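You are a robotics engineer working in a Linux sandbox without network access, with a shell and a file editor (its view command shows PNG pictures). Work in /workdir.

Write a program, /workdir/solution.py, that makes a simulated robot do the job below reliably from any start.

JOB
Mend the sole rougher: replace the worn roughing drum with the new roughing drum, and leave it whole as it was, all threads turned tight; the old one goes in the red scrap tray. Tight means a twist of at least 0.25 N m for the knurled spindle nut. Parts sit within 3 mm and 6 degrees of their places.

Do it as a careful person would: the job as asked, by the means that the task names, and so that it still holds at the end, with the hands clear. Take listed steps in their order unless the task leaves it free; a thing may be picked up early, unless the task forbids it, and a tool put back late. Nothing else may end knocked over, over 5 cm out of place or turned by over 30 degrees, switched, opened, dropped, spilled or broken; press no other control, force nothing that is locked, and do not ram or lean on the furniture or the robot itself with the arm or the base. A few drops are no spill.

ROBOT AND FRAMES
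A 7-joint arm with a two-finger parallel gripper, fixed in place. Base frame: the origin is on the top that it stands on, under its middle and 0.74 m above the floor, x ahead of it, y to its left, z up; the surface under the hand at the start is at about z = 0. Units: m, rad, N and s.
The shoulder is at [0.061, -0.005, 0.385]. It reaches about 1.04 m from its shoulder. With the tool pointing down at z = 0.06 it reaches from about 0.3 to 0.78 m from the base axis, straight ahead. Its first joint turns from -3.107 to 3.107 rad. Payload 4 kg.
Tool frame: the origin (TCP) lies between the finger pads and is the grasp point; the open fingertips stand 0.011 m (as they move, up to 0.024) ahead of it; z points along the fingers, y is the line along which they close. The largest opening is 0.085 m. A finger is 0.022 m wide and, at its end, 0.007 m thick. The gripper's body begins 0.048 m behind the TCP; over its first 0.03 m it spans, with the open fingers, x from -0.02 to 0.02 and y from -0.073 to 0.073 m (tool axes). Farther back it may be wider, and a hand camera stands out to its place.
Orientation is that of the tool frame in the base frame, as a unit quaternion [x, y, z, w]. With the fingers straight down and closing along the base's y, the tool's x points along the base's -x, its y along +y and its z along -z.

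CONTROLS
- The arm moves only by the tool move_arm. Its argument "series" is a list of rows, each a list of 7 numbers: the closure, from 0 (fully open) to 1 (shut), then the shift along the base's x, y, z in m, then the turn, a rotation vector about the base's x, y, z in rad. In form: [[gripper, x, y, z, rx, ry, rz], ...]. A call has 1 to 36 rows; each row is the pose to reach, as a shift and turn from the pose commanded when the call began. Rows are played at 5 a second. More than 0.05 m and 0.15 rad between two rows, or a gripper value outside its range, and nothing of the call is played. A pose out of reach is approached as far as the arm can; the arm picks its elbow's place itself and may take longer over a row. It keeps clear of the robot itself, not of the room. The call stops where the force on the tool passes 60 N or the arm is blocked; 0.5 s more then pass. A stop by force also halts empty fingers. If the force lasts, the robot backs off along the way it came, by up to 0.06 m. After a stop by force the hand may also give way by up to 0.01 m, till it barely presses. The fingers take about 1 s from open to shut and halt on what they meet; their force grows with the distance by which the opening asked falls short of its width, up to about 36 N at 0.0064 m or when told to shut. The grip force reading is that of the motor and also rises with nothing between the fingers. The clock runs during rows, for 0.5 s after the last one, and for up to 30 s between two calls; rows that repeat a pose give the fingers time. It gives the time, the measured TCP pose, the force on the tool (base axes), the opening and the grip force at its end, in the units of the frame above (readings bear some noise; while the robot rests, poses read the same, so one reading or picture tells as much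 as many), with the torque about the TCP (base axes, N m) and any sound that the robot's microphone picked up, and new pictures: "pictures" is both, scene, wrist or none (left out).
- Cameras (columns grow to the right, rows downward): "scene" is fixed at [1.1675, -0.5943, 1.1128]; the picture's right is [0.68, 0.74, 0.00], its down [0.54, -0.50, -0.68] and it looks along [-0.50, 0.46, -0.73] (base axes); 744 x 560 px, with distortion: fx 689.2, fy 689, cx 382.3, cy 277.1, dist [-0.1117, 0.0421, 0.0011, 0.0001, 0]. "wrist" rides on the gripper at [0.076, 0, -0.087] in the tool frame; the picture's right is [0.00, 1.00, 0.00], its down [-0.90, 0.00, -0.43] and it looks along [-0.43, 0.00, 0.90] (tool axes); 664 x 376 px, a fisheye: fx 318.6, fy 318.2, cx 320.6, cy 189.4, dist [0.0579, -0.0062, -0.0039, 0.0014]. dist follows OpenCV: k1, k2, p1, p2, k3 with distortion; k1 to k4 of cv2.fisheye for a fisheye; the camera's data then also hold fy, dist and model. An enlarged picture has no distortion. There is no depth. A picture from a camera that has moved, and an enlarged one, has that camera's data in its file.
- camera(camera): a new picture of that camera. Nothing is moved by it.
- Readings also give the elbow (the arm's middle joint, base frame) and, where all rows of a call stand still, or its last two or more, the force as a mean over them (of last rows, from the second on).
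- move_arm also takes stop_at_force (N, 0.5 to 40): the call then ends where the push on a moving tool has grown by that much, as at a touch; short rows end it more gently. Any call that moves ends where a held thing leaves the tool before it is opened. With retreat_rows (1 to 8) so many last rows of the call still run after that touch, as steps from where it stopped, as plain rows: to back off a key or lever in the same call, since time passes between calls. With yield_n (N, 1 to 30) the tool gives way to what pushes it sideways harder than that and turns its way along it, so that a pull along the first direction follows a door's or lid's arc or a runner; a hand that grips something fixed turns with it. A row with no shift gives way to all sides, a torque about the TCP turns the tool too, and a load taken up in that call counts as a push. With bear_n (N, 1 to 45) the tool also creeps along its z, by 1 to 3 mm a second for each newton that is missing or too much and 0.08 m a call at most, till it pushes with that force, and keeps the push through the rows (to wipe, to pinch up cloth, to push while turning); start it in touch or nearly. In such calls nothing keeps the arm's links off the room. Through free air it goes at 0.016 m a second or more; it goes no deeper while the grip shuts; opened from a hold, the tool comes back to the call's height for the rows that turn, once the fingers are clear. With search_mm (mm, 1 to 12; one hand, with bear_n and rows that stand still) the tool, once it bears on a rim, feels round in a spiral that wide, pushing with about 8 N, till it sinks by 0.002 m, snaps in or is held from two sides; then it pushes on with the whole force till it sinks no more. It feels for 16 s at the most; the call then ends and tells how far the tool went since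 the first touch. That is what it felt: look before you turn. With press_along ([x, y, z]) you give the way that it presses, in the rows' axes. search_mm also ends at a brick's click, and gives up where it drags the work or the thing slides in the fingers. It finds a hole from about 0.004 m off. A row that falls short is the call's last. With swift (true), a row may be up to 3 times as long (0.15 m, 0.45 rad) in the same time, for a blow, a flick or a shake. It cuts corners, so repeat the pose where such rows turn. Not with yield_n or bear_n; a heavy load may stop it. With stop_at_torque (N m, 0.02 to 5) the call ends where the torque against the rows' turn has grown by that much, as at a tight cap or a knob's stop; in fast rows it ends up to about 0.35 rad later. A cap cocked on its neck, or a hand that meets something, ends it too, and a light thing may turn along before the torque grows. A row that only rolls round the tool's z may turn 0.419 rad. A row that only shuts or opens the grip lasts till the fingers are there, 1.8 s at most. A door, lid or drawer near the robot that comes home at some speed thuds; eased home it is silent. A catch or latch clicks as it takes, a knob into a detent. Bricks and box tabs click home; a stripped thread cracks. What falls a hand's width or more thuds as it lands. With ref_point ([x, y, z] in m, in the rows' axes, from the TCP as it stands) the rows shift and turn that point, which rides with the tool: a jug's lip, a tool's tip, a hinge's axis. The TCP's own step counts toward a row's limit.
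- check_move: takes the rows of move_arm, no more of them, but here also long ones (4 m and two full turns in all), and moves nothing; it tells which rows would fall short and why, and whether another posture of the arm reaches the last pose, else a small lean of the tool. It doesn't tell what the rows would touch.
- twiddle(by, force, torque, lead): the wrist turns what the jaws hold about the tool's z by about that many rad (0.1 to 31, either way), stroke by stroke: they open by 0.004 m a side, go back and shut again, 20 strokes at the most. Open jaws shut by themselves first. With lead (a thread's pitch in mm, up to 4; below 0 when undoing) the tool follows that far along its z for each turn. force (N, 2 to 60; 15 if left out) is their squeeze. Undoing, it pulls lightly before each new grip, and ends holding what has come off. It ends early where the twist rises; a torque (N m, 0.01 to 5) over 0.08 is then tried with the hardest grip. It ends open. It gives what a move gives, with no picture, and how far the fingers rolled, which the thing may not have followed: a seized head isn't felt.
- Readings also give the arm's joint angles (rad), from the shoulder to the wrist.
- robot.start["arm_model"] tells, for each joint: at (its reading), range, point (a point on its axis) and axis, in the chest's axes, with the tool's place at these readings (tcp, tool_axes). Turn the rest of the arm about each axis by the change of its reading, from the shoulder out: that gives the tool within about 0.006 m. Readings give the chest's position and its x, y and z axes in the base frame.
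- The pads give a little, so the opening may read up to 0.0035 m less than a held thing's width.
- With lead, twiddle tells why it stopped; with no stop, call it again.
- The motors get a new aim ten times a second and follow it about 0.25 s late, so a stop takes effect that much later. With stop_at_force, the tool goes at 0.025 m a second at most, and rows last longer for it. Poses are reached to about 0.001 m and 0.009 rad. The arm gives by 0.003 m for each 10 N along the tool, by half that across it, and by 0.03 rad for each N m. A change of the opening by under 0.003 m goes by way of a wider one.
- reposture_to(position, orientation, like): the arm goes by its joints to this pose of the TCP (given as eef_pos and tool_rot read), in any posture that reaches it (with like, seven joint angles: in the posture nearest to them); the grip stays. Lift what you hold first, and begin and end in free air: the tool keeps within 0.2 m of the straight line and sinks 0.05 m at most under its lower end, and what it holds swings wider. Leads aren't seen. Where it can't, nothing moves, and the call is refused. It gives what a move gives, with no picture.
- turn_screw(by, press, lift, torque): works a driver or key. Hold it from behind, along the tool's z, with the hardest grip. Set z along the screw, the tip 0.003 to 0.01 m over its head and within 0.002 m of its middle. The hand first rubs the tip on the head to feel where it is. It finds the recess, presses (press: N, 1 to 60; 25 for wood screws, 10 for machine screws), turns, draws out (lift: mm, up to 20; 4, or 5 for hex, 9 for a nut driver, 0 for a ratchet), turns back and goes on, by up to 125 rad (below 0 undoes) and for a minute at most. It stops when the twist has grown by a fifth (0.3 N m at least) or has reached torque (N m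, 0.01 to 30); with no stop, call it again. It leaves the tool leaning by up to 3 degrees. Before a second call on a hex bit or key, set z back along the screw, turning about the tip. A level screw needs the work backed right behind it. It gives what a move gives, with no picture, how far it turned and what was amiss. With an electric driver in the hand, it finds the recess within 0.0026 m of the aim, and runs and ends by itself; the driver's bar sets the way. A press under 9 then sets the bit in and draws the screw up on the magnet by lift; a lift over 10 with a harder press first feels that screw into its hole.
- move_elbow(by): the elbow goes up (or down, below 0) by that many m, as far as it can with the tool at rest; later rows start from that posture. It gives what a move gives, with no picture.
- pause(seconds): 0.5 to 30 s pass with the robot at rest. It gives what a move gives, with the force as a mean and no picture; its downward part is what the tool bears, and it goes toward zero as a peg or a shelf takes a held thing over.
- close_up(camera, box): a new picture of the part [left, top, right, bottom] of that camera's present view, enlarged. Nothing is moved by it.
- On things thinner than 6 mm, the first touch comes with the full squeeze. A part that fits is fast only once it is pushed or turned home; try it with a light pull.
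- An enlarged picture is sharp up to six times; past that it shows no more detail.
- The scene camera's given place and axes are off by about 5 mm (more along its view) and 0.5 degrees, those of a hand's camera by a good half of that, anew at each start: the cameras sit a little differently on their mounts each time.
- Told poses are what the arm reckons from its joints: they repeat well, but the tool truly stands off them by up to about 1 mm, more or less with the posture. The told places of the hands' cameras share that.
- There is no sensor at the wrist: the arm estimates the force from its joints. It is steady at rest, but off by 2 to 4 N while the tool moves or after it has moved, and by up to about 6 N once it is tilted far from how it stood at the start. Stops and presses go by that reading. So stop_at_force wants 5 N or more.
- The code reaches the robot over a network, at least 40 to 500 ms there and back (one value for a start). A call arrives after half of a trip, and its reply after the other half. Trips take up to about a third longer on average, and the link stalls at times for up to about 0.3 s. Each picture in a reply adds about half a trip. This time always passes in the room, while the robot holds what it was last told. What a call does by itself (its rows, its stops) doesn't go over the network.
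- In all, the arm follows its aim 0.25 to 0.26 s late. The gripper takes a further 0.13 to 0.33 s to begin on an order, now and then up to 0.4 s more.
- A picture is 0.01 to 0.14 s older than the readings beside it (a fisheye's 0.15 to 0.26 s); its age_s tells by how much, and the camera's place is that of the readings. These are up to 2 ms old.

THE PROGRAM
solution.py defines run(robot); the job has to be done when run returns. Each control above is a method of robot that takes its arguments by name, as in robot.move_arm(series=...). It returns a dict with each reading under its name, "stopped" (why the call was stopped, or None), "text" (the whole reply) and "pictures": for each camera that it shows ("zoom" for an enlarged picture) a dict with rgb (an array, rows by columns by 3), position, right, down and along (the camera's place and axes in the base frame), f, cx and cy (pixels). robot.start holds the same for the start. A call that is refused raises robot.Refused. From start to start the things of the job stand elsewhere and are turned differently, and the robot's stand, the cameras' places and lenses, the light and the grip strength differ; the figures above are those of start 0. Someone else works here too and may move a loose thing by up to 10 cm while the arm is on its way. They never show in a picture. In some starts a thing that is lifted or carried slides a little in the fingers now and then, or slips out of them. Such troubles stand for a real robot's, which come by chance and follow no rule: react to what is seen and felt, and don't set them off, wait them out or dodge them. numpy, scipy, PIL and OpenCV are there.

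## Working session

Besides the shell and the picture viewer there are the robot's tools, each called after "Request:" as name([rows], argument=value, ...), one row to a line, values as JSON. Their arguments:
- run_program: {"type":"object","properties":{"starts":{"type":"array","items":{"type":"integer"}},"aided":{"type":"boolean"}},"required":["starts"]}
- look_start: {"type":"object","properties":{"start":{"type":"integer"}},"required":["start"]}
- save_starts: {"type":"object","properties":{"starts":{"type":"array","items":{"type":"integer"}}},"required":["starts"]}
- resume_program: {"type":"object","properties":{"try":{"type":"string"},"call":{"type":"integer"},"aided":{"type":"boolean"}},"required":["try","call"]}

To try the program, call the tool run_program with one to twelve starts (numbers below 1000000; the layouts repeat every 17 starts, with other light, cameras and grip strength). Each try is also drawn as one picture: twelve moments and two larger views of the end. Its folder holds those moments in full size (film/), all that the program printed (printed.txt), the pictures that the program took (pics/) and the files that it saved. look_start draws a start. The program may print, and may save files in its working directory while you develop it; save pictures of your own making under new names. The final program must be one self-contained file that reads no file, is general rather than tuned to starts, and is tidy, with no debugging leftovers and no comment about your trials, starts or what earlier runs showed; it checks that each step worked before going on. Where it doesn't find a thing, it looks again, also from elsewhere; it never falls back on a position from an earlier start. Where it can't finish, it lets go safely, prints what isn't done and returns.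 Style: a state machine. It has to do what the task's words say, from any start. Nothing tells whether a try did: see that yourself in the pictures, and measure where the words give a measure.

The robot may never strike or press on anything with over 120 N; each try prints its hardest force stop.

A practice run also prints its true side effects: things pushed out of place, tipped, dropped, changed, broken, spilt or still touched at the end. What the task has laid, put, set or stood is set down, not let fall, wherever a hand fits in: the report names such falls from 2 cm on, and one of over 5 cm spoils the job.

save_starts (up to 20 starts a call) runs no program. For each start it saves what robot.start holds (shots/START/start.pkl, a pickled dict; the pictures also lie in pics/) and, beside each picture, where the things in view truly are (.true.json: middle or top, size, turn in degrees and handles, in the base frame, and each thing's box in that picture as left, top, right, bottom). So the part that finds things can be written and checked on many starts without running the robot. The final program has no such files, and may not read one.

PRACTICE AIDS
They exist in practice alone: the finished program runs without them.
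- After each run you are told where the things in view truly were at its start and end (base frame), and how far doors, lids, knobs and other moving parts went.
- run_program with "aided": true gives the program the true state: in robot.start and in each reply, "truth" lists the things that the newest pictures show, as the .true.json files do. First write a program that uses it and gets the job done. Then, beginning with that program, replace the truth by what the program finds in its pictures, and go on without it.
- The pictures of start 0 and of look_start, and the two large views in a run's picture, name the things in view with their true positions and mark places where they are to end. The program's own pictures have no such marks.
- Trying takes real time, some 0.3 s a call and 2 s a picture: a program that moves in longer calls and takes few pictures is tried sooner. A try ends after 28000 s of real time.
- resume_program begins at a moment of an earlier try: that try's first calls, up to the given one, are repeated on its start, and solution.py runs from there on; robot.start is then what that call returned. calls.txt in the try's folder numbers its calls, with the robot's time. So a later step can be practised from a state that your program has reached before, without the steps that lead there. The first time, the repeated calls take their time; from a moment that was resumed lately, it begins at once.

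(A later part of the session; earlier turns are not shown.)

```bash
cd /workdir && cat dev/c_sight.py
```

```text
# ---------------------------------------------------------------- seeing

def look_up(image, pixels):
    columns, rows = (np.clip(pixels[..., k] + 0.5, 0, image.shape[1 - k] - 1).astype(int) for k in (0, 1))
    return image[rows, columns]


class View:
    """One picture with its camera; a picture from the wrist also knows where the fingers hide things."""

    def __init__(self, picture, tool=None, opening=None, mount=np.eye(4)):
        self.lens, self.pose, self.grains = picture, frame(picture["position"]), {}
        axes = np.column_stack([picture[name] for name in ("right", "down", "along")])
        self.pose[:3, :3] = Rotation.from_matrix(axes).as_matrix()
        self.pose = self.pose @ mount
        image = cv2.GaussianBlur(np.asarray(picture["rgb"], np.float32), (0, 0), 0.6)
        self.slopes = [cv2.Scharr(image, -1, *axis) / 32 for axis in ((1, 0), (0, 1))]
        self.open = np.zeros(image.shape[:2], np.uint8)
        self.open[3:-3, 3:-3] = 1
        if tool is not None:
            self.mask_fingers(tool, opening)
        shades = cv2.cvtColor(cv2.GaussianBlur(image, (0, 0), 0.8) / 255, cv2.COLOR_RGB2HSV).clip(0, (360, 1, 1))
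        shades[..., 0] = (shades[..., 0] + 30) % 360 - 30
        self.colours = sum((cv2.inRange(shades, *np.transpose(ranges)) & self.open).astype(int) << bit
                           for bit, ranges in enumerate(COLOURS.values()))

    def mask_fingers(self, tool, opening):
        half, tip = opening / 2, fingertip(opening)
        for sign in (-1, 1):
            for box in (((-0.012, 0.012), (half - 0.0005, half + 0.009), (tip - 0.040, tip + 0.001)),
                        ((-0.016, 0.016), (half + 0.004, half + 0.018), (tip - 0.050, tip - 0.014)),
                        ((-0.022, 0.022), (half / 2 - 0.005, half / 2 + 0.055), (-0.060, tip - 0.040))):
                corners = np.array(list(itertools.product(*box))) * (1, sign, 1)
                hull = cv2.convexHull(self.project(apply(tool, corners)).round().astype(np.int32))
                cv2.fillConvexPoly(self.open, hull, 0)

    def project(self, points, mount=np.eye(4)):
        local = apply(inverse(self.pose @ mount), points)
        depth = np.maximum(local[..., 2], 1e-4)
        x, y = local[..., 0] / depth, local[..., 1] / depth
        square, k = x * x + y * y, self.lens["dist"]
        if self.lens["model"] == "fisheye":
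            radius = np.sqrt(square) + 1e-9
            angle = np.arctan(radius)
            scale = angle * np.polyval([*k[::-1], 1], angle * angle) / radius
            x, y = x * scale, y * scale
        else:
            square = np.minimum(square, 1.0)
            scale = np.polyval([k[4], k[1], k[0], 1], square)
            x, y = (x * scale + 2 * k[2] * x * y + k[3] * (square + 2 * x * x),
                    y * scale + 2 * k[3] * x * y + k[2] * (square + 2 * y * y))
        return np.stack([self.lens["f"] * x + self.lens["cx"], self.lens["fy"] * y + self.lens["cy"]], -1)

    def grain(self, blur):
        """The direction of the picture's edges, as a complex number at twice the angle of their normal."""
        if blur not in self.grains:
            dx, dy = self.slopes
            xx, xy, yy = (cv2.GaussianBlur((a * b).sum(-1) * self.open, (0, 0), blur)
                          for a, b in ((dx, dx), (dx, dy), (dy, dy)))
            self.grains[blur] = (xx - yy + 2j * xy) / (xx + yy + 60 / blur) * self.open
        return self.grains[blur]

    def scan(self, shape, pose, steps):
        """Tries the pose on a grid spanned by two steps; gives the best agreement of edges and colours, and where."""
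        grid = np.array(list(itertools.product(range(-SCAN, SCAN + 1), repeat=2)))

        def pixels(points):
            at = self.project(apply(pose, points) + np.vstack([np.zeros(3), steps])[:, None])
            return at[0] + np.tensordot(grid, at[1:] - at[0], 1)

        eye = apply(inverse(pose), self.pose[:3, 3])
        patches, colours = shape.patches_facing(eye)
        colour = (look_up(self.colours, pixels(patches)) >> colours & 1).mean(1) if len(patches) else np.ones(1)
        if colour.max() < 0.3:
            return 0.0, pose
        edges = shape.edges_facing(eye)
        edges = edges[::len(edges) // 120 + 1]
        edges = edges[~shape.hides(eye, edges[:, 0])]
        if not len(edges):
            return 0.0, pose
        at, ahead = (self.project(apply(pose, edges[:, 0] + share * edges[:, 1])) for share in (0, 1e-4))
        direction = np.exp(-2j * np.angle((ahead - at) @ (1, 1j)))
        stride = np.linalg.norm(steps[0]) * self.lens["f"] / np.linalg.norm(eye - shape.middle)
        grain = look_up(self.grain(float(np.clip(round(0.7 * stride) / 2, 1, 4))), pixels(edges[:, 0]))
        score = -(grain * direction).real.mean(1) * np.minimum(0.3 + colour, 1)
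        return score.max(), shifted(pose, grid[score.argmax()] @ steps)

    def match(self, shape, pose, others, reach, mount):
        """For the shape's visible edge samples: the sample, its normal in the picture, the nearest edge, its merit."""
        edges = shape.edges_facing(apply(inverse(pose), self.pose[:3, 3]))
        world = apply(pose, edges[:, 0])
        pixels = self.project(world, mount)
        along = self.project(world + 1e-4 * edges[:, 1] @ pose[:3, :3].T, mount) - pixels
        length = np.linalg.norm(along, axis=1)
        seen = (look_up(self.open, pixels) > 0) & (length > 0.25 * np.median(length))
        seen[seen] = ~hidden_by([(shape, pose), *others], self.pose[:3, 3], world[seen])
        if not seen.any():
            return np.zeros((0, 3)), np.zeros((0, 2)), np.zeros((0, 2)), np.zeros(0)
        pixels, along = pixels[seen], along[seen] / length[seen, None]
        normals = along[:, ::-1] * (1, -1)
        steps = np.arange(-reach - 0.5, reach + 0.75, 0.5)
        probes = (pixels[:, None] + steps[:, None] * normals[:, None]).astype(np.float32)
        slopes = np.stack([cv2.remap(slope, probes, None, cv2.INTER_CUBIC) for slope in self.slopes], -1)
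        across, askew = ((np.einsum("nsck,nk->nsc", slopes, way) ** 2).sum(-1) for way in (normals, along))
        strength = np.sqrt(np.maximum(across - 2 * askew, 0))
        before, middle, after = strength[:, :-2], strength[:, 1:-1], strength[:, 2:]
        merit = (middle >= before) * (middle > after) * middle / (middle + 8) * look_up(self.open, probes[:, 1:-1])
        best = np.argmax(merit * np.exp(-(steps[1:-1] / reach) ** 2), 1)
        before, middle, after, merit = (rows[np.arange(len(best)), best] for rows in (before, middle, after, merit))
        offsets = steps[1:-1][best] + np.clip((after - before) / (4 * (2 * middle - before - after) + 1e-6), -0.5, 0.5)
        return edges[seen, 0], normals, pixels + offsets[:, None] * normals, merit

    def colour_share(self, shape, pose, others):
        """How well the least fitting of the shape's colours shows where it should."""
        patches, colours = shape.patches_facing(apply(inverse(pose), self.pose[:3, 3]))
        world = apply(pose, patches)
        seen = look_up(self.open, self.project(world)) > 0
        seen &= ~hidden_by([(shape, pose), *others], self.pose[:3, 3], world)
        hits = look_up(self.colours, self.project(world)) >> colours & 1
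        shares = [hits[seen & (colours == bit)] for bit in set(colours)]
        return min([share.mean() for share in shares if len(share) > 2], default=0.5)


SCAN, REACH = 7, 0.9
Sighting = collections.namedtuple("Sighting", "rating pose mount")


def fit(shape, pose, views, doubt, others=(), mount_doubt=(0,) * 6, reaches=(5, 3, 2, 2)):
    """Pulls a shape's edges onto those in the views. The doubts are those of the pose, along and about the
    shape's own axes, and of the camera's mount. The rating tells how much of the shape was then seen."""
    doubt = np.r_[doubt, mount_doubt]
    free, change = np.flatnonzero(doubt), np.zeros(12)

    def changed(change):
        return (pose @ frame(shape.middle + change[:3], change[3:6]) @ frame(-shape.middle),
                frame(change[6:9], change[9:]))

    def misses(change):
        moved, mount = changed(change)
        return np.concatenate([((view.project(apply(moved, points), mount) - found) * normals).sum(1)
                               for view, (points, normals, found, _) in zip(views, matches)])

    for reach in reaches:
        moved, mount = changed(change)
        matches = [view.match(shape, moved, others, reach, mount) for view in views]
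        merit = np.concatenate([match[3] for match in matches])
        if len(merit) < 20:
            return Sighting(0.0, pose, np.eye(4))
        miss, step = misses(change), np.zeros(len(free))
        slope = np.column_stack([(misses(change + 1e-6 * np.eye(12)[k]) - miss) / 1e-6 for k in free])
        for _ in range(6):
            weight = merit / (1 + ((miss + slope @ step) / (0.4 * reach)) ** 2) ** 2
            step = -np.linalg.solve((slope.T * weight) @ slope + np.diag(doubt[free] ** -2.0),
                                    (slope.T * weight) @ miss + change[free] / doubt[free] ** 2)
        change[free] += step
    moved, mount = changed(change)
    met = np.minimum(2.5 * merit, 1) * np.exp(-(miss + slope @ step) ** 2)
    seen = np.array([len(match[3]) for match in matches])
    due = np.array([len(shape.edges_facing(apply(inverse(moved), view.pose[:3, 3]))) for view in views])
    colour = np.average([view.colour_share(shape, moved, others) for view in views], weights=seen)
    edges = met.sum() / max(seen.sum(), 0.45 * due.max())
    return Sighting(edges * min(0.2 + 1.3 * colour, 1), moved, mount)


def best_of(sightings):
    return max(sightings, key=lambda sighting: sighting.rating, default=Sighting(0.0, None, None))


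def scan_step(shape):
    return np.clip(shape.radius / 12, 0.0015, 0.008)


def turns_of(shape, period=2 * np.pi):
    """Turns about the vertical, so close that a scan at one of them meets the shape's edges."""
    count = max(1, int(np.ceil(period * shape.radius / (2.5 * scan_step(shape)))))
    return [upright(0, 0, 0, period * k / count) for k in range(count)]


def candidates(shape, views, stances, around, extent, doubt, others=()):
    """The likeliest sightings of a shape in one of some stances (poses over the origin) within a level square."""
    step = scan_step(shape)
    count = int(np.ceil(extent / ((2 * SCAN + 1) * step) - 0.5))
    cells = np.array(list(itertools.product(range(-count, count + 1), repeat=2))) * (2 * SCAN + 1) * step + around[:2]
    cells = cells[np.linalg.norm(cells, axis=1) < REACH + SCAN * step]
    middles = np.column_stack([cells, np.full(len(cells), apply(stances[0], shape.middle)[2])])
    core = shape.middle + 0.7 * (shape.points[::5] - shape.middle)
    scans = []
    for view in views:
        gaps = cv2.distanceTransform(1 - (view.colours >> shape.colours[-1] & 1).astype(np.uint8), cv2.DIST_L2, 3)
        size = (SCAN * step + shape.radius / 2) * view.lens["f"] / np.linalg.norm(middles - view.pose[:3, 3], axis=1)
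        pixels = view.project(middles)
        inside = ((pixels > -size[:, None]) & (pixels < np.add(view.open.shape[::-1], size[:, None]))).all(1)
        corners = middles[:, None] + np.pad(oblong(SCAN * step, SCAN * step), ((0, 0), (0, 1)))
        hidden = hidden_by(others, view.pose[:3, 3], corners.reshape(-1, 3)).reshape(-1, 4).all(1)
        likely = (look_up(gaps, pixels) < size) & ~hidden | (np.abs(cells - around[:2]).max(1) < step)
        for cell in cells[inside & likely]:
            tries = [view.scan(shape, shifted(stance, (*cell, 0)), step * np.eye(3)[:2]) for stance in stances]
            scans += sorted(tries, key=lambda scan: -scan[0])[:3 if count else None]
    ranked = (pose for score, pose in sorted(scans, key=lambda scan: -scan[0]) if score > 0.1)
    vacant = (pose for pose in ranked if not others or np.mean(distance_to(others, apply(pose, core)) < 0) < 0.3)
    return [fit(shape, pose, views, doubt, others) for pose in itertools.islice(vacant, 7 * len(views) + 1)]


def search(*arguments):
    return best_of(candidates(*arguments))
```

```bash
cd /workdir && cat dev/d_arm.py
```

```text
# ---------------------------------------------------------------- the arm

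SHOULDER = np.array([0.06, 0.0, 0.385])
UPPER_ARM, FOREARM, HAND = 0.4208, 0.3144, 0.3095
WIDEST = 0.085
HALF_TURN = frame(turn=(0, 0, np.pi))


class Setback(Exception):
    """A move or a look did not come out as planned."""


class Hindered(Setback):
    """The arm cannot get to a pose."""


class Dropped(Setback):
    """The held part has left the fingers."""


def azimuth(position):
    return np.arctan2(position[1] - SHOULDER[1], position[0] - SHOULDER[0])


def forearm_axes(joints):
    return frame(turn=(0, 0, joints[0])) @ frame(turn=(0, joints[1] + joints[3], 0))


def joints_for(tool):
    """The posture with the elbow straight above the line from shoulder to wrist."""
    wrist = tool[:3, 3] - HAND * tool[:3, 2] - SHOULDER
    bend = np.arccos(np.clip((wrist @ wrist - UPPER_ARM ** 2 - FOREARM ** 2) / (2 * UPPER_ARM * FOREARM), -1, 1))
    pitch = (np.arctan2(np.hypot(*wrist[:2]), wrist[2])
             - np.arctan2(FOREARM * np.sin(bend), UPPER_ARM + FOREARM * np.cos(bend)))
    joints = np.array([np.arctan2(wrist[1], wrist[0]), pitch, 0, bend, 0, 0, 0])
    hand = (inverse(forearm_axes(joints)) @ tool @ HALF_TURN)[:3, :3]
    sign = 1 if hand[0, 2] >= 0 else -1
    joints[4:] = (-np.arctan2(sign * hand[1, 2], sign * hand[0, 2]), sign * np.arccos(np.clip(hand[2, 2], -1, 1)),
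                  -np.arctan2(sign * hand[2, 1], -sign * hand[2, 0]))
    return joints


def tool_at(joints):
    elbow = frame(SHOULDER, (0, 0, joints[0])) @ frame(turn=(0, joints[1], 0)) @ frame(UPPER_ARM * UP)
    wrist = frame(elbow[:3, 3]) @ forearm_axes(joints) @ frame(FOREARM * UP, -joints[4] * UP)
    return wrist @ frame(turn=(0, joints[5], 0)) @ frame(HAND * UP, -joints[6] * UP) @ HALF_TURN


def slack(joints):
    """How far the posture keeps from the ends of the joints' travel."""
    return min(2.9 - abs(joints[0]), joints[3] - 0.2, 2.5 - joints[3], 1.98 - abs(joints[5]), 2.7 - abs(joints[6]))


def strain(tool):
    """What a pose costs the arm: a rolled, straight or overbent wrist, and joints near their ends."""
    joints = joints_for(tool)
    if slack(joints) < 0:
        return np.inf
    straight = max(0.0, 0.3 - joints[5])
    return (0.15 + straight) * abs(joints[6]) + 2 * straight + 5 * max(0.0, 0.2 - slack(joints))


def hand_spheres(opening):
    """Spheres (x, y, z, radius) in the tool frame that cover fingers, palm, cameras and wrist."""
    tip, half = fingertip(opening), opening / 2
    side = [(x, half + 0.004, tip - back, 0.0045) for x in (-0.007, 0.007) for back in (0.004, 0.014, 0.024, 0.034)]
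    side += [(0, half + 0.008, tip - 0.025, 0.009), (0, half + 0.013, tip - 0.045, 0.014),
             (0, half / 2 + 0.032, -0.045, 0.015), (0, 0.053, -0.068, 0.021), (0, 0.025, -0.068, 0.021),
             (0.055, 0.03, -0.155, 0.025), (-0.046, 0.008, -0.105, 0.018), (-0.046, 0.008, -0.125, 0.018)]
    wrist = [(0, 0, -back, 0.045) for back in np.arange(0.12, 0.33, 0.04)]
    return np.vstack([side, np.multiply(side, (1, -1, 1, 1)), (0, 0, -0.068, 0.02), (0.083, 0, -0.107, 0.025), wrist])


def gaps(tools, spheres, bodies):
    """For each sphere, the least gap that it keeps from the bodies over all the tool poses."""
    return (distance_to(bodies, np.array([apply(tool, spheres[:, :3]) for tool in tools])) - spheres[:, 3]).min(0)


def backed(tool, by):
    return tool @ frame(-by * UP)


def clearing_lift(tool, spheres, bodies):
    """By how much the hand has to be raised from a pose to keep well clear of the bodies."""
    for lift in np.arange(0, 0.35, 0.01):
        if gaps([raised(tool, lift)], spheres, bodies).min() > 0.02:
            return lift
    raise Hindered("there is no clear way")


def strides(start, end, stride=0.04):
    return max(np.linalg.norm(end[:3, 3] - start[:3, 3]) / stride, np.linalg.norm(turn_between(start, end)) / 0.135)


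def steps_between(start, end, stride=0.04):
    count = max(1, int(np.ceil(strides(start, end, stride))))
    return [blend(start, end, k / count) for k in range(1, count + 1)]


class Arm:
    """Moves the tool to absolute poses, and notices when it falls short or loses what it holds."""

    def __init__(self, robot):
        self.robot, self.reading = robot, robot.start
        self.aim, self.width, self.mount = self.tool, WIDEST, np.eye(4)
        self.held_width = None

    @property
    def tool(self):
        return frame(self.reading["eef_pos"], Rotation.from_quat(self.reading["tool_rot"]).as_rotvec())

    def view(self, camera="wrist"):
        picture = self.reading["pictures"][camera]
        return View(picture, self.tool, self.reading["opening"], self.mount) if camera == "wrist" else View(picture)

    def order(self, control, **arguments):
        """Calls a control of the robot; gives why it stopped."""
        self.reading = getattr(self.robot, control)(**arguments)
        stopped = self.reading["stopped"] or ""
        if self.held_width and ("left the tool" in stopped or self.reading["opening"] < self.held_width - 0.004):
            self.aim, self.held_width = self.tool, None
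            raise Dropped("it has left the fingers")
        return stopped

    def rows(self, poses):
        return np.array([[1 - self.width / WIDEST, *(pose - self.aim)[:3, 3], *turn_between(self.aim, pose)]
                         for pose in poses]).tolist()

    def play(self, poses, **options):
        """Goes through the poses; tells whether a touch that was asked for ended the move."""
        while poses:
            batch, poses = poses[:20], poses[20:]
            stopped = self.order("move_arm", series=self.rows(batch), **options)
            if "as much as was asked" in stopped:
                way = (batch[-1] - self.aim)[:3, 3]
                self.aim = blend(self.aim, batch[-1], (self.tool - self.aim)[:3, 3] @ way / (way @ way))
                return True
            if "left the tool" in stopped:  # it was being let go, so the rest of the way still holds
                self.aim = self.tool
                poses = batch[np.argmin([strides(self.aim, pose) for pose in batch]):] + poses
            elif stopped or "out of reach" in self.reading["text"]:
                self.aim = self.tool
                raise Hindered(stopped or "a pose is out of reach")
            else:
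                self.aim = blend(batch[-1], self.tool, 0 if "stop_at_force" in options else 0.3)
        return False

    def line(self, target, stride=0.03):
        self.play(steps_between(self.aim, target, stride))

    def press_to(self, target, force):
        """Creeps towards the target till the tool stops twice at one place; tells whether it met anything."""
        last = None
        for _ in range(8):
            if not self.play(steps_between(self.aim, target, 0.005), stop_at_force=force):
                return False
            here = self.aim[:3, 3]
            if np.linalg.norm(target[:3, 3] - here) < 0.011 or last is not None and np.linalg.norm(here - last) < 0.001:
                break
            last = here
        return True

    def feel_down(self):
        """Bears on what stops the held part and feels round for the way on."""
        self.order("move_arm", series=self.rows([self.aim] * 3), bear_n=12, search_mm=5, press_along=[0, 0, -1])
        self.aim = self.tool

    def set_fingers(self, width):
        self.width, self.held_width = float(np.clip(width, 0, WIDEST)), None
        self.play([self.aim] * 3)

    def look(self, cameras="wrist"):
        self.play([self.aim] * 2, pictures=cameras)
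        return self.view()

    def twiddle(self, **options):
        stopped = self.order("twiddle", **options)
        self.aim = self.tool
        return "" if "left the tool" in stopped else stopped

    def rise(self, height):
        """Goes straight up to a height, or as far towards it as the arm can."""
        if self.aim[2, 3] < height:
            with contextlib.suppress(Hindered):
                self.line(raised(self.aim, height - self.aim[2, 3]), 0.02)

    def unwind(self, height):
        """Rises into free air and takes the plain posture there."""
        self.rise(height)
        bearing = azimuth(self.aim[:3, 3])
        home = hand_pose((*(SHOULDER[:2] + 0.42 * np.array([np.cos(bearing), np.sin(bearing)])), height), bearing)
        stopped = self.order("reposture_to", position=home[:3, 3].tolist(), like=joints_for(home).tolist(),
                             orientation=Rotation.from_matrix(home[:3, :3]).as_quat().tolist())
        self.aim = self.tool if stopped else home

    def route(self, target, spheres, bodies):
        """The way to the target by the joints, arched just so high that it keeps clear of the bodies."""
        angles, start, end = self.reading["joint angles"], joints_for(self.aim), joints_for(target)
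        start[6] += 2 * np.pi * round((angles[4] + angles[6] - start[4] - start[6]) / (2 * np.pi))
        knots = [tool_at(joints) for joints in np.linspace(start, end, 9)]
        count = int(sum(map(strides, knots, knots[1:])) / 0.85) + 2
        knots = [self.aim, *(tool_at(joints) for joints in np.linspace(start, end, count)[1:-1]), target]
        needs = np.array([clearing_lift(knot, spheres, bodies) for knot in knots])
        peak = max(knot[2, 3] + need for knot, need in zip(knots, needs))
        lifts = [min(needs[:k + 2].max(), needs[max(k - 1, 0):].max(), peak - knots[k][2, 3]) for k in range(count)]
        arch = list(map(raised, knots, lifts))
        if slack(end) < 0 or any(not 0.2 < joints_for(pose)[3] < 2.5 for pose, lift in zip(arch, lifts) if lift):
            raise Hindered("there is no way within reach")
        corners = [self.aim, *arch, target]
        return [pose for a, b in zip(corners, corners[1:]) if strides(a, b) > 0.001 for pose in steps_between(a, b)]

    def travel(self, target, bodies, load=np.zeros((0, 3))):
        """Takes the hand, with a load given as points in the tool frame, to a pose in free air."""
        spheres = np.vstack([hand_spheres(max(self.width, self.reading["opening"])),
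                             np.column_stack([load, np.full(len(load), -0.006)])])
        height = 0.38 + load[:, 2].max(initial=0)
        angles = self.reading["joint angles"]
        if not self.held_width and (abs(angles[2]) > 1.2 or abs(angles[4]) > 1.9):
            self.unwind(height)
        try:
            self.play(self.route(target, spheres, bodies))
        except Hindered:
            self.unwind(height)
            self.play(self.route(target, spheres, bodies))
```

```bash
cd /workdir && head -c 29000 dev/e_job.py
```

```text
# ---------------------------------------------------------------- the parts and how they are held

Hold = collections.namedtuple("Hold", "centre width floor headings")
Grasp = collections.namedtuple("Grasp", "cost tool pose hold")
ALL_ROUND = np.arange(24) * np.pi / 12
SQUEEZE = 0.0055
PITCH, THREAD_START = 1.75, 0.138
SNUG, FIRM = 0.35, 1.2  # twists at which screwing stops; the fingers slip on the nut before the second one
TILT_RANGE = (-0.8, 1.05)


@dataclasses.dataclass(eq=False)
class Part:
    name: str
    shape: Shape
    seat: float  # height of its foot on the machine
    holds: list  # the usual one first; the fingertips keep above a hold's floor
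    period: float = 0.0  # the least turn about its axis after which it looks the same; 0 for a round part
    tilt: float = 0.0  # the hand's usual tilt, which keeps the palm off the spindle
    reversible: bool = False


guard = Part("guard", GUARD, GUARD_SEAT, [Hold((0, 0.012, 0.137), 0.014, 0.130, (0, np.pi)),
                                         Hold((0, 0.012, 0.137), 0.042, 0.130, (np.pi / 2, -np.pi / 2))], 2 * np.pi)
nut = Part("spindle nut", NUT, 0.128, [Hold((0, 0, 0.011), 0.036, 0.003, ALL_ROUND)], np.pi / 5)
flange = Part("clamp flange", FLANGE, 0.116, [Hold((0, 0, 0.006), 0.0405, 0.002, ALL_ROUND)], reversible=True)
brush = Part("brass brush", BRUSH, 0.092, [Hold((0, 0, 0.018), 0.0343, 0.0135, ALL_ROUND),
                                           Hold((0, 0, 0.006), 0.070, 0.002, ALL_ROUND)])
spacer = Part("spacer", SPACER, 0.078, [Hold((0, 0, 0.007), 0.0285, 0.002, ALL_ROUND)], reversible=True)
worn_drum, new_drum = (
    Part(name, shape, 0.042, [Hold((0, 0, 0.018), 0.0507, 0.005, ALL_ROUND)], tilt=0.61, reversible=True)
    for name, shape in (("worn drum", WORN_DRUM), ("new drum", NEW_DRUM)))

ASIDE, IN_TRAY, SEATED = "laid aside", "put in the scrap tray", "fitted to the machine"
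STACK = [spacer, brush, flange, nut, guard]
STEPS = [*((part, ASIDE) for part in reversed(STACK)), (worn_drum, IN_TRAY),
         *((part, SEATED) for part in [new_drum, *STACK])]

LEVEL = (0.01, 0.01, 0.001, 0, 0, 0.15)
LOOSE = (0.01, 0.01, 0.01, 0.15, 0.15, 0.15)
GRIPPED = (0.001, 0.001, 0.002, 0.015, 0.015, 0.1)
GLIMPSED, SEEN, PLAIN = 0.33, 0.42, 0.6  # ratings of a sighting


def hand_on(hold, heading, tilt):
    """The tool's pose in the frame of a part that it grips."""
    tool = frame(hold.centre) @ backed(hand_pose((0, 0, 0), heading, tilt), fingertip(hold.width) - hold.width / 7)
    return raised(tool, hold.floor - lowest_fingertip(tool, hold)) if abs(tilt) < 1.1 else tool


def opening_for(hold):
    return min(WIDEST, hold.width + 0.018)


def lowest_fingertip(tool, hold):
    corners = [(x, y, fingertip(hold.width)) for x in (-0.011, 0.011) for y in (-hold.width / 2, hold.width / 2)]
    return apply(tool, corners)[:, 2].min()


def bottom_of(part, pose):
    return apply(pose, part.shape.points)[:, 2].min()


def turned_over(part, pose):
    return pose @ frame(part.shape.middle, (np.pi, 0, 0)) @ frame(-part.shape.middle)


def swivelled(pose, pivot, turn):
    return frame(pivot, turn) @ frame(-pivot) @ pose


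def stances(part, leans, level):
    """The ways in which a part may rest on a level, at some leans of its axis, with its middle over the origin."""
    poses = []
    for lean in leans:
        if part.reversible and lean > np.pi / 2:
            continue
        steep = abs(np.sin(lean)) < 0.01
        rolls = np.arange(8) * np.pi / 4 if part is guard and not steep else [0]
        period = part.period if steep else np.pi if part.reversible and lean == np.pi / 2 else 2 * np.pi
        for turn, roll in itertools.product(turns_of(part.shape, period), rolls):
            pose = turn @ frame(turn=(0, lean, 0)) @ upright(0, 0, 0, roll) @ frame(-part.shape.middle)
            poses.append(raised(pose, level - bottom_of(part, pose)))
    return poses


# ---------------------------------------------------------------- the job

State = enum.Enum("State", "SURVEY CHOOSE APPROACH GRASP UNSCREW LIFT CARRY LOWER SCREW RELEASE "
                           "HUNT GIVE_UP FINISH DONE")


class Mending:
    """The state machine: each state is the method of its name, and gives the next state."""

    def __init__(self, robot):
        self.arm = Arm(robot)
        self.steps = list(STEPS)
        self.machine = self.tray = self.leaflet = None
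        self.scene_shift = np.eye(4)
        self.spots = self.room = None  # places on the table, and how much bare table lies round each
        self.places = {}  # where each part was last seen or put
        self.grip = self.held = None  # the chosen grasp, and the part's pose in the tool frame while it is held
        self.goal = self.setting = None  # where the held part is going, and the pose that it is to have there
        self.failures = []  # tool poses that did not work in this step
        self.troubles, self.tight, self.fallen = 0, False, False

    @property
    def part(self):
        return self.steps[0][0]

    def run(self):
        state = State.SURVEY
        while state is not State.DONE:
            try:
                state = getattr(self, state.name.lower())()
            except (Setback, self.arm.robot.Refused) as setback:
                state = self.recover(state, setback)

    def recover(self, state, setback):
        print(f"{state.name.lower()} ({self.part.name if self.steps else 'end'}): {setback}")
        self.troubles += 1
        if state in (State.GIVE_UP, State.FINISH):
            return State.FINISH if state is State.GIVE_UP else State.DONE
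        if isinstance(setback, Dropped):
            self.places[self.part], self.held, self.fallen = self.arm.tool @ self.held, None, True
        if isinstance(setback, Hindered) and state in (State.APPROACH, State.GRASP):
            self.failures.append(self.grip.tool)
        if self.troubles > 10:
            return State.GIVE_UP
        if state is State.SURVEY:
            return State.SURVEY
        return State.HUNT if self.held is None else State.LIFT

    # ------------------------------------------------------------ what is where

    def bodies(self, without=None):
        fixed = [(BASE, self.machine), (SPINDLE, self.machine), (WALLS, self.machine), (ROBOT_STAND, np.eye(4)),
                 (TRAY_WALLS, self.tray), (LEAFLET_STAND, self.leaflet)]
        loose = [(part.shape, pose) for part, pose in self.places.items() if part is not without]
        return [(shape, pose) for shape, pose in fixed + loose if pose is not None]

    def on_axis(self, pose):
        return apart(pose, self.machine) < 0.005 and pose[2, 3] > 0.025 and lean_of(pose) < 0.3

    def achieved(self, part, goal):
        pose = self.places[part]
        if goal == IN_TRAY:
            middle = apply(inverse(self.tray) @ pose, part.shape.middle)
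            return np.abs(middle[:2]).max() < 0.045 and middle[2] < 0.036
        if goal == ASIDE:
            cramped = self.fallen and self.room_at(pose[None, :3, 3], part)[0] < -0.025
            return lean_of(pose) < 0.1 and pose[2, 3] < 0.003 and not cramped
        seat = raised(self.machine, part.seat)
        turned = abs(wrap(yaw_of(pose) - yaw_of(seat))) if part is guard else 0
        return (np.linalg.norm(pose[:3, 3] - seat[:3, 3]) < 0.003 and max(lean_of(pose), turned) < 0.07
                and (self.tight or part is not nut))

    def room_at(self, spots, part):
        """By how much the part, stood on each spot, would leave more room than the fingers need."""
        others = [body for body in self.bodies(part) if body[0] is not GUARD] + [(TRAY, self.tray)]
        room = distance_to(others, spots * (1, 1, 0) + 0.003 * UP)
        if part is not guard and guard in self.places:
            room = np.minimum(room, np.linalg.norm(spots[:, :2] - self.places[guard][:2, 3], axis=1) - 0.09)
        return room - self.footprint(part)

    @staticmethod
    def footprint(part):
        return 0.085 if part is guard else part.shape.points[:, 0].max() + 0.03

    def parking_spots(self, part):
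        """Free places in easy reach, the best first: the tall guard keeps off the work, the rest off the edge."""
        def away(place):
            return np.linalg.norm(self.spots[:, :2] - place[:2], axis=1)

        room = np.minimum(self.room - self.footprint(part), self.room_at(self.spots, part))
        reach, way = away(SHOULDER), away(self.machine[:, 3])
        merit = np.interp(room, (-0.1, 0, 0.015), (-3, 0, 0.15)) + np.minimum(self.room, 0.09)
        merit -= np.interp(reach, (0, 0.3, 0.37, 0.62, 0.68, 1), (6, 0.2, 0, 0, 0.2, 6))
        if part is guard:
            work = np.minimum(away(self.tray[:, 3]), away(self.places[new_drum][:, 3]))
            merit += 0.5 * np.minimum(work, 0.2) - 0.3 * np.abs(way - 0.3)
        else:
            merit += 0.4 * np.minimum(apply(inverse(self.machine), self.spots)[:, 1], 0) - 0.3 * way
        for _ in range(10):
            spot = self.spots[merit.argmax()]
            merit[away(spot) < 0.04] = -np.inf
            yield frame(spot)

    def map_table(self, views):
        """Finds the bare table round the machine."""
        x, y = np.meshgrid(np.arange(-0.45, 0.45, 0.01), np.arange(-0.32, 0.2, 0.01))
        cells = apply(self.machine, np.column_stack([x.ravel(), y.ravel(), np.zeros(x.size)]))
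        votes = np.zeros(x.size)
        for view in views:
            pixels = view.project(cells)
            seen = look_up(view.open, pixels) * ~hidden_by(self.bodies(), view.pose[:3, 3], cells)
            votes += seen * (3.0 * (look_up(view.colours, pixels) >> list(COLOURS).index("table") & 1) - 2)
        bare = np.pad((votes > 0).reshape(x.shape), 1).astype(np.uint8)
        self.spots, self.room = cells, 0.01 * cv2.distanceTransform(bare, cv2.DIST_L2, 5)[1:-1, 1:-1].ravel()

    # ------------------------------------------------------------ looking

    def travel(self, target):
        load = np.zeros((0, 3)) if self.held is None else apply(self.held, self.part.shape.points[::5])
        self.arm.travel(target, ON_TABLE + self.bodies(), load)

    def look_over(self, position, height, roll, cameras="wrist"):
        """A picture from above a place, or from as near to it as the arm can come in the clear."""
        way = position[:2] - SHOULDER[:2]
        above = SHOULDER[:2] + way * np.clip(np.linalg.norm(way), 0.28, 0.64) / np.linalg.norm(way)
        tool = hand_pose((*above, height), azimuth(position) + roll)
        for _ in range(30 if self.machine is not None else 0):
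            if gaps([tool], hand_spheres(WIDEST), self.bodies()).min() < 0.04:
                tool = shifted(tool, 0.08 * (self.machine[:3, 3] + 0.4 * UP - tool[:3, 3]))
        self.travel(tool)
        return self.arm.look(cameras)

    def scene_view(self):
        view = self.arm.view("scene")
        view.pose = self.scene_shift @ view.pose
        return view

    def look_about(self, first):
        """Pictures from above one place on the bench after another, beginning with the given one."""
        if self.machine is None:
            way = first[:2] - SHOULDER[:2]
            places = [np.r_[SHOULDER[:2] + reach * way / np.linalg.norm(way), 0] for reach in (0.3, 0.55)]
        else:
            grid = apply(self.machine, list(itertools.product((-0.36, -0.12, 0.12, 0.36), (-0.15, 0.1), [0])))
            reach = np.linalg.norm((grid - SHOULDER)[:, :2], axis=1)
            places = sorted(grid[(reach > 0.2) & (reach < 0.8)], key=lambda place: np.linalg.norm(place - first))
        for place in [first, *places]:
            views = [self.look_over(place, 0.38, -1.2), self.look_over(place, 0.38, 1.2, "both")]
            yield place, views + [self.scene_view()]

    def find_machine(self):
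        def batches():
            yield [self.arm.view(camera) for camera in ("scene", "wrist") if camera in self.arm.reading["pictures"]]
            yield from (views for _, views in self.look_about(self.arm.aim[:3, 3]))

        for views in batches():
            sighting = best_of(search(MACHINE, [view], turns_of(MACHINE), SHOULDER, 0.85, LEVEL) for view in views)
            if sighting.rating > SEEN:
                return sighting.pose
        raise Setback("the machine is nowhere to be seen")

    def calibrate(self, views):
        """Finds the machine's exact pose together with the error of the wrist camera's mount."""
        stance = upright(0, 0, 0, yaw_of(self.machine))
        seeming = [search(MACHINE, [view], [stance], self.machine[:3, 3], 0.02, LEVEL) for view in views]
        if min(sighting.rating for sighting in seeming) < 0.25:
            raise Setback("the machine does not show from all sides")
        places = np.array([sighting.pose[:3, 3] * (1, 1, 0) for sighting in seeming])
        axes = np.array([np.hstack([np.eye(3), -view.pose[:3, :3]]) for view in views])
        solved = np.linalg.solve(np.einsum("vij,vik->jk", axes, axes) + np.diag([0, 0, 9, 0.1, 0.1, 0.1]),
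                                 np.einsum("vij,vi->j", axes, places))
        for view in views:
            view.pose = view.pose @ frame(solved[3:])
        start = upright(*solved[:2], 0, yaw_of(seeming[0].pose))
        sighting = fit(MACHINE, start, views, (0.003, 0.003, 0.0003, 0, 0, 0.03), (),
                       (0.004,) * 3 + (0.006,) * 3, (6, 5, 4, 3, 2, 2))
        if sighting.rating < SEEN:
            raise Setback("the views of the machine do not agree")
        for view in views:
            view.pose = view.pose @ sighting.mount
        self.machine, self.arm.mount = sighting.pose, self.arm.mount @ frame(solved[3:]) @ sighting.mount

    def find_on_table(self, name, shape, turns, views, around):
        """Looks for a standing thing in the given pictures, and then from elsewhere."""
        others = [body for body in self.bodies() if body[0] is not TRAY_WALLS or shape is not TRAY]
        for place, views in itertools.chain([(around, views)], self.look_about(around)):
            for batch in [views, *([view] for view in views)]:
                sighting = search(shape, batch, turns, place, 0.55, LEVEL, others)
                if sighting.rating > SEEN:
                    return sighting.pose
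        raise Setback(f"the {name} is nowhere to be seen")

    def sight(self, view):
        """Looks for the part where it is believed to be, or as far from there as someone may have pushed it."""
        part, pose = self.part, self.places[self.part]
        standing, threaded = lean_of(pose) < 0.01, self.on_axis(pose)
        turns = turns_of(part.shape, part.period if standing and not (threaded and part is guard) else 0)
        stance = shifted(pose, -pose[:3, 3] * (1, 1, 0))
        doubt = (0.001, 0.001, 0.004, 0.02, 0.02, 0.15) if threaded else LEVEL if standing else np.divide(LOOSE, 4)
        if threaded:
            return best_of(fit(part.shape, pose @ turn, [view], doubt, self.bodies(part)) for turn in turns)
        for extent in (0.01, 0.13):
            sighting = search(part.shape, [view], [turn @ stance for turn in turns], pose[:3, 3], extent, doubt,
                              self.bodies(part))
            if sighting.rating > 0.65:
                break
        return sighting

    def measure_held(self, view):
        """Finds how the part sits between the fingers now, as it may have slid down or swivelled; tells if it shows."""
        part, tool, centre = self.part, self.arm.tool, self.grip.hold.centre
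        before, hinge = tool @ self.held, tool[:3, 1]
        pivot = apply(before, centre)

        def likelihood(sighting):
            rating, pose = sighting[:2]
            change = np.r_[apply(pose, centre) - pivot, turn_between(before, pose) @ hinge]
            return rating - 0.015 * np.sum((change / (0.003, 0.003, 0.01, 0.1)) ** 2)

        changes = itertools.product(turns_of(part.shape, part.period if part is nut else 0),
                                    np.linspace(-0.12, 0.12, 7 if part is guard else 3), np.linspace(-0.012, 0.004, 5))
        guesses = [raised(swivelled(before @ turn, pivot, by * hinge), rise) for turn, by, rise in changes]
        scans = sorted((view.scan(part.shape, pose, 0.0005 * tool[:3, :2].T) for pose in guesses), key=likelihood)
        poses = [before, *(pose for _, pose in scans[-6:])]
        best = max((fit(part.shape, pose, [view], GRIPPED, self.bodies()) for pose in poses), key=likelihood)
        if best.rating > GLIMPSED:
            twist = 0 if part is guard else turn_between(before, best.pose) @ before[:3, 2]
            self.held = inverse(tool) @ best.pose @ frame(turn=-twist * UP)
        return best.rating

    def find_fallen(self, views, around, extent, guesses=()):
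        """Sightings of the part in any position, the best first: on the table, the tray, the base or the spindle."""
        part, machine, others = self.part, self.machine[:3, 3], self.bodies(self.part)
        stacked = [bottom_of(other, pose) + 2 * other.shape.middle[2] for other, pose in self.places.items()
                   if other not in (part, guard) and self.on_axis(pose)]
        levels = [(0.0, around, extent), (0.015, self.tray[:3, 3], 0.06), (BLOCK_TOP, machine, 0.1),
                  *((level, machine, 0.03) for level in (max(stacked, default=new_drum.seat), SPINDLE_TOP))]
        levels = [(level, *min((around, extent), region, key=lambda square: square[1])) for level, *region in levels
                  if np.abs(region[0] - around)[:2].max() < extent + region[1]]
        found = [self.weighed(fit(part.shape, pose, views, LOOSE, others, reaches=(9, 6, 4, 3, 2, 2)))
                 for pose in guesses]
        for leans in ((0, np.pi / 2, np.pi), np.radians((25, 55, 115, 150))):
            for level, *square in levels:
                found += map(self.weighed, candidates(part.shape, views, stances(part, leans, level), *square,
                                                      LOOSE, others))
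            if best_of(found).rating > (0.7 if guesses else PLAIN):
                break
        return sorted(found, key=lambda sighting: -sighting.rating)

    def weighed(self, sighting):
        """The sighting, rated lower if the part would float in the air or be sunk into something."""
        supports = ON_TABLE + [body for body in self.bodies(self.part) if body[0] is not LEAFLET_STAND]
        gap = distance_to(supports, apply(sighting.pose, self.part.shape.points)).min()
        credit = 1 if self.on_axis(sighting.pose) else np.interp(abs(gap), (0.005, 0.015), (1, 0.5))
        return sighting._replace(rating=credit * sighting.rating)

    def examine(self, pose):
        """Looks from close by and from three sides at where the part seems to lie."""
        part, middle = self.part, apply(pose, self.part.shape.middle)
        self.places[part] = pose
        views = [self.look_over(middle, middle[2] + part.shape.radius + 0.09, roll) for roll in (1.3, 0, -1.3)]
        return best_of(self.find_fallen(views, middle, 0.015, [pose, turned_over(part, pose)]))

    def settled(self, pose):
        """The pose, stood exactly upright on the table or centred on the spindle if it nearly is so."""
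        part = self.part
        if part.reversible and lean_of(pose) > np.pi / 2:
            pose = turned_over(part, pose)
        if lean_of(pose) < 0.12 and abs(pose[2, 3]) < 0.004:
            return upright(*pose[:2, 3], 0, yaw_of(pose))
        if self.on_axis(pose) and part is not guard:
            return upright(*self.machine[:2, 3], pose[2, 3], yaw_of(pose))
        return pose

    # ------------------------------------------------------------ planning

    def cheapest(self, options, lift):
        """The grasp with the least cost, once reach, nearness to other things and earlier failures count in."""
        bodies, rated = self.bodies(self.part), []
        spheres = {hold.width: hand_spheres(opening_for(hold)) for hold in self.part.holds}
        for option in options:
            tool = option.tool
            cost = option.cost + max(strain(pose) for pose in (tool, backed(tool, 0.12), raised(tool, lift)))
            cost += sum(2 for pose in self.failures if apart(pose, tool) < 0.02
                        and np.linalg.norm(turn_between(pose, tool)) < 0.3)
            if cost < np.inf and gaps([tool], spheres[option.hold.width], ON_TABLE).min() > -0.001:
                rated.append(option._replace(cost=cost))
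        best = None
        for option in sorted(rated, key=lambda option: option.cost):
            if best is not None and option.cost > best.cost:
                break
            sweep = [move(option.tool, by) for move in (backed, raised) for by in (0, 0.015, 0.035, 0.06, 0.09, 0.12)]
            gap = gaps(sweep, spheres[option.hold.width], bodies)
            cost = option.cost + 1500 * (np.maximum(0, 0.015 - gap) ** 2).sum()
            if gap.min() > -0.003 and (best is None or cost < best.cost):
                best = option._replace(cost=cost)
        return best

    def destination(self):
        part, goal = self.steps[0]
        return raised(self.tray, TRAY_FLOOR) if goal == IN_TRAY else raised(self.machine, part.seat)

    def best_setting(self, place, hold, tool_for):
        """The easiest turn at which to set the part on a place; tool_for gives the tool's pose for the part's."""
        keyed = self.part is guard
        yaws = [0] if keyed and self.on_axis(place) else wrap(ALL_ROUND)
        settings = [upright(*place[:3, 3], yaw_of(self.machine) + yaw) for yaw in yaws]
        options = [Grasp(keyed * abs(yaw), tool_for(setting), setting, hold) for yaw, setting in zip(yaws, settings)]
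        return self.cheapest(options, self.hover_height(place))

    def upright_grasps(self):
        """The ways to grip the standing part, at a cost that counts in how well they serve at its destination."""
        part, pose = self.part, self.places[self.part]
        for hold, extra, sign in itertools.product(part.holds, (0, 0.3, 0.6), (1, -1)):
            tilt, onward = sign * (part.tilt + extra), 0.0
            for heading in hold.headings:
                grip = hand_on(hold, heading, tilt)
                if (self.steps[0][1] != ASIDE or part is guard) and (part is guard or heading == 0):
                    best = self.best_setting(self.destination(), hold, lambda setting: setting @ grip)
                    onward = 6.0 if best is None else best.cost
                cost = 3 * (hold is not part.holds[0]) + 4 * extra + 2 * (tilt < 0) + onward
                yield Grasp(cost + 4 * abs(tilt - np.clip(tilt, *TILT_RANGE)), pose @ grip, pose, hold)

    def askew_grasps(self):
        """The ways to grip a part that is not upright, best such that it can be set down erect."""
        part, seen = self.part, self.places[self.part]
        poses = [seen, turned_over(part, seen)] if part.reversible else [seen]
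        for pose, hold, tilt in itertools.product(poses, part.holds, np.arange(-2.6, 2.65, 0.1)):
            for heading in hold.headings:
                tool = pose @ hand_on(hold, heading, tilt)
                if tool[2, 2] < -0.25 and tool[2, 0] > -0.75 and abs(tool[2, 1]) < 0.7:
                    tool = raised(tool, max(0.0, bottom_of(part, pose) + 0.0015 - lowest_fingertip(tool, hold)))
                    cost = 12 * abs(tilt - np.clip(tilt, *TILT_RANGE)) + 3 * abs(tool[2, 1]) + 0.5 * abs(tilt)
                    unsuited = part is brush and (hold is part.holds[0]) == (abs(tilt) > 1.1)
                    yield Grasp(cost + 30 * unsuited, tool, pose, hold)

    def plan_grasp(self):
        pose = self.places[self.part]
        options = self.upright_grasps() if lean_of(pose) < 0.3 else self.askew_grasps()
        self.grip = self.cheapest(options, self.hover_height(pose))
        if self.grip is None:
            raise Setback("it cannot be reached")

    def placing(self, setting):
        """The tool's pose that gives the held part its setting, or comes as near to that as the hand can tilt."""
        tool, hold = setting @ inverse(self.held), self.grip.hold
        heading, tilt = heading_of(tool), np.arctan2(tool[2, 0], -tool[2, 2])
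        screwing = self.part is nut and self.goal == SEATED
        palm = np.array([sphere for sphere in hand_spheres(hold.width) if sphere[2] < -0.05])
        if screwing or abs(tilt) > 1.3 or gaps([tool], palm, ON_TABLE).min() < 0.004:
            for lesser in [0] if screwing else np.linspace(np.clip(tilt, -1.3, 1.3), 0, 30):
                tool = hand_pose((0, 0, 0), heading, lesser)
                pose = tool @ self.held
                tool = shifted(tool, setting[:3, 3] - (*pose[:2, 3], bottom_of(self.part, pose)))
                if gaps([tool], palm, ON_TABLE).min() > 0.004:
                    break
        return raised(tool, max(0.0, 0.0005 - lowest_fingertip(tool, hold)))

    def plan_setting(self):
        """Chooses where and at which turn the held part goes down, and gives the tool's pose for that."""
        part, goal = self.steps[0]
        grip = inverse(self.grip.pose) @ self.grip.tool
        tilt = np.arccos(np.clip(-grip[2, 2], -1, 1))
        fit_for_goal = self.grip.hold is part.holds[0] and lean_of(self.grip.pose) < 0.3
        fit_for_goal &= part is not nut or (tilt < 0.1 and lean_of(frame(turn=(np.pi, 0, 0)) @ self.held) < 0.12)
        choices = [(goal, self.destination())] if goal != ASIDE and fit_for_goal else []
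        for self.goal, place in choices + [(ASIDE, spot) for spot in self.parking_spots(part)]:
            best = self.best_setting(place, self.grip.hold, self.placing)
            if best is not None:
                self.setting = best.pose
                return best.tool
        raise Setback("there is no place to put it")

    def hover_height(self, place):
        """How far over its place a part has to be before it may move sideways."""
        clear = max(0.0, SPINDLE_TOP + (0.03 if self.part is guard else 0.02) - place[2, 3])
        return clear if apart(place, self.machine) < 0.06 else min(clear, 0.055)

    # ------------------------------------------------------------ the states

    def survey(self):
        self.machine, self.places = None, {}
        self.machine = self.find_machine()
        self.places = {guard: raised(self.machine, guard.seat)}
        middle = self.machine[:3, 3]
        tour = ((0.38, -np.pi / 2), (0.26, -np.pi / 2), (0.26, 0), (0.26, np.pi / 2), (0.38, np.pi / 2))
        views = [*(self.look_over(middle, *stop) for stop in tour), self.look_over(middle, 0.38, 0, "both")]
        self.calibrate(views)
        self.places = {part: raised(self.machine, part.seat) for part in [worn_drum, *STACK]}
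        wide = [views[0], *views[4:]]
        stance = upright(0, 0, 0, yaw_of(self.machine))
        seeming = search(MACHINE, [self.arm.view("scene")], [stance], middle, 0.03, LEVEL)
        if seeming.rating > SEEN:
            self.scene_shift = self.machine @ inverse(seeming.pose)
            wide.append(self.scene_view())
        behind = apply(self.machine, (0, 0.25, 0))
        leaflet = search(LEAFLET, wide, [upright(0, 0, 0, yaw) @ stance for yaw in np.arange(-0.56, 0.6, 0.07)],
                         behind, 0.35, LEVEL, self.bodies())
        self.leaflet = leaflet.pose if leaflet.rating > 0.25 else None
        self.tray = self.find_on_table("scrap tray", TRAY, turns_of(TRAY, np.pi / 2), wide, middle)
        self.places[new_drum] = self.find_on_table(new_drum.name, NEW_DRUM, [np.eye(4)], wide, middle)
        self.map_table(views)
        return State.CHOOSE

    def choose(self):
        """Goes on to the first step that is not done; what has fallen into its place is set down there again."""
        while self.steps and self.achieved(*self.steps[0]):
            if self.fallen and self.steps[0][1] != ASIDE and self.troubles < 6:
                break
            self.steps.pop(0)
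            self.troubles, self.failures, self.fallen = 0, [], False
        return State.APPROACH if self.steps else State.FINISH

    def approach(self):
        """Comes down on a loose part in two stages and looks at each, as it may be moved meanwhile."""
        part = self.part
        for _ in range(5):
            self.plan_grasp()
            self.arm.width = opening_for(self.grip.hold)
            if self.on_axis(self.places[part]):
                self.travel(backed(self.grip.tool, 0.04 + max(0.0, SPINDLE_TOP - self.grip.tool[2, 3])))
                return State.GRASP
            self.travel(backed(self.grip.tool, 0.12))
            if self.home_in(0.12, 0.01) and self.home_in(0.04, 0.004):
                return State.GRASP
            self.arm.line(backed(self.grip.tool, 0.12))
        raise Setback("it does not keep still")

    def home_in(self, distance, tolerance):
        """Looks from behind the grasp; tells whether the part is near where it was, and if so corrects the grasp."""
        part = self.part
        self.arm.line(backed(self.grip.tool, distance))
        believed, sighting = sel
```

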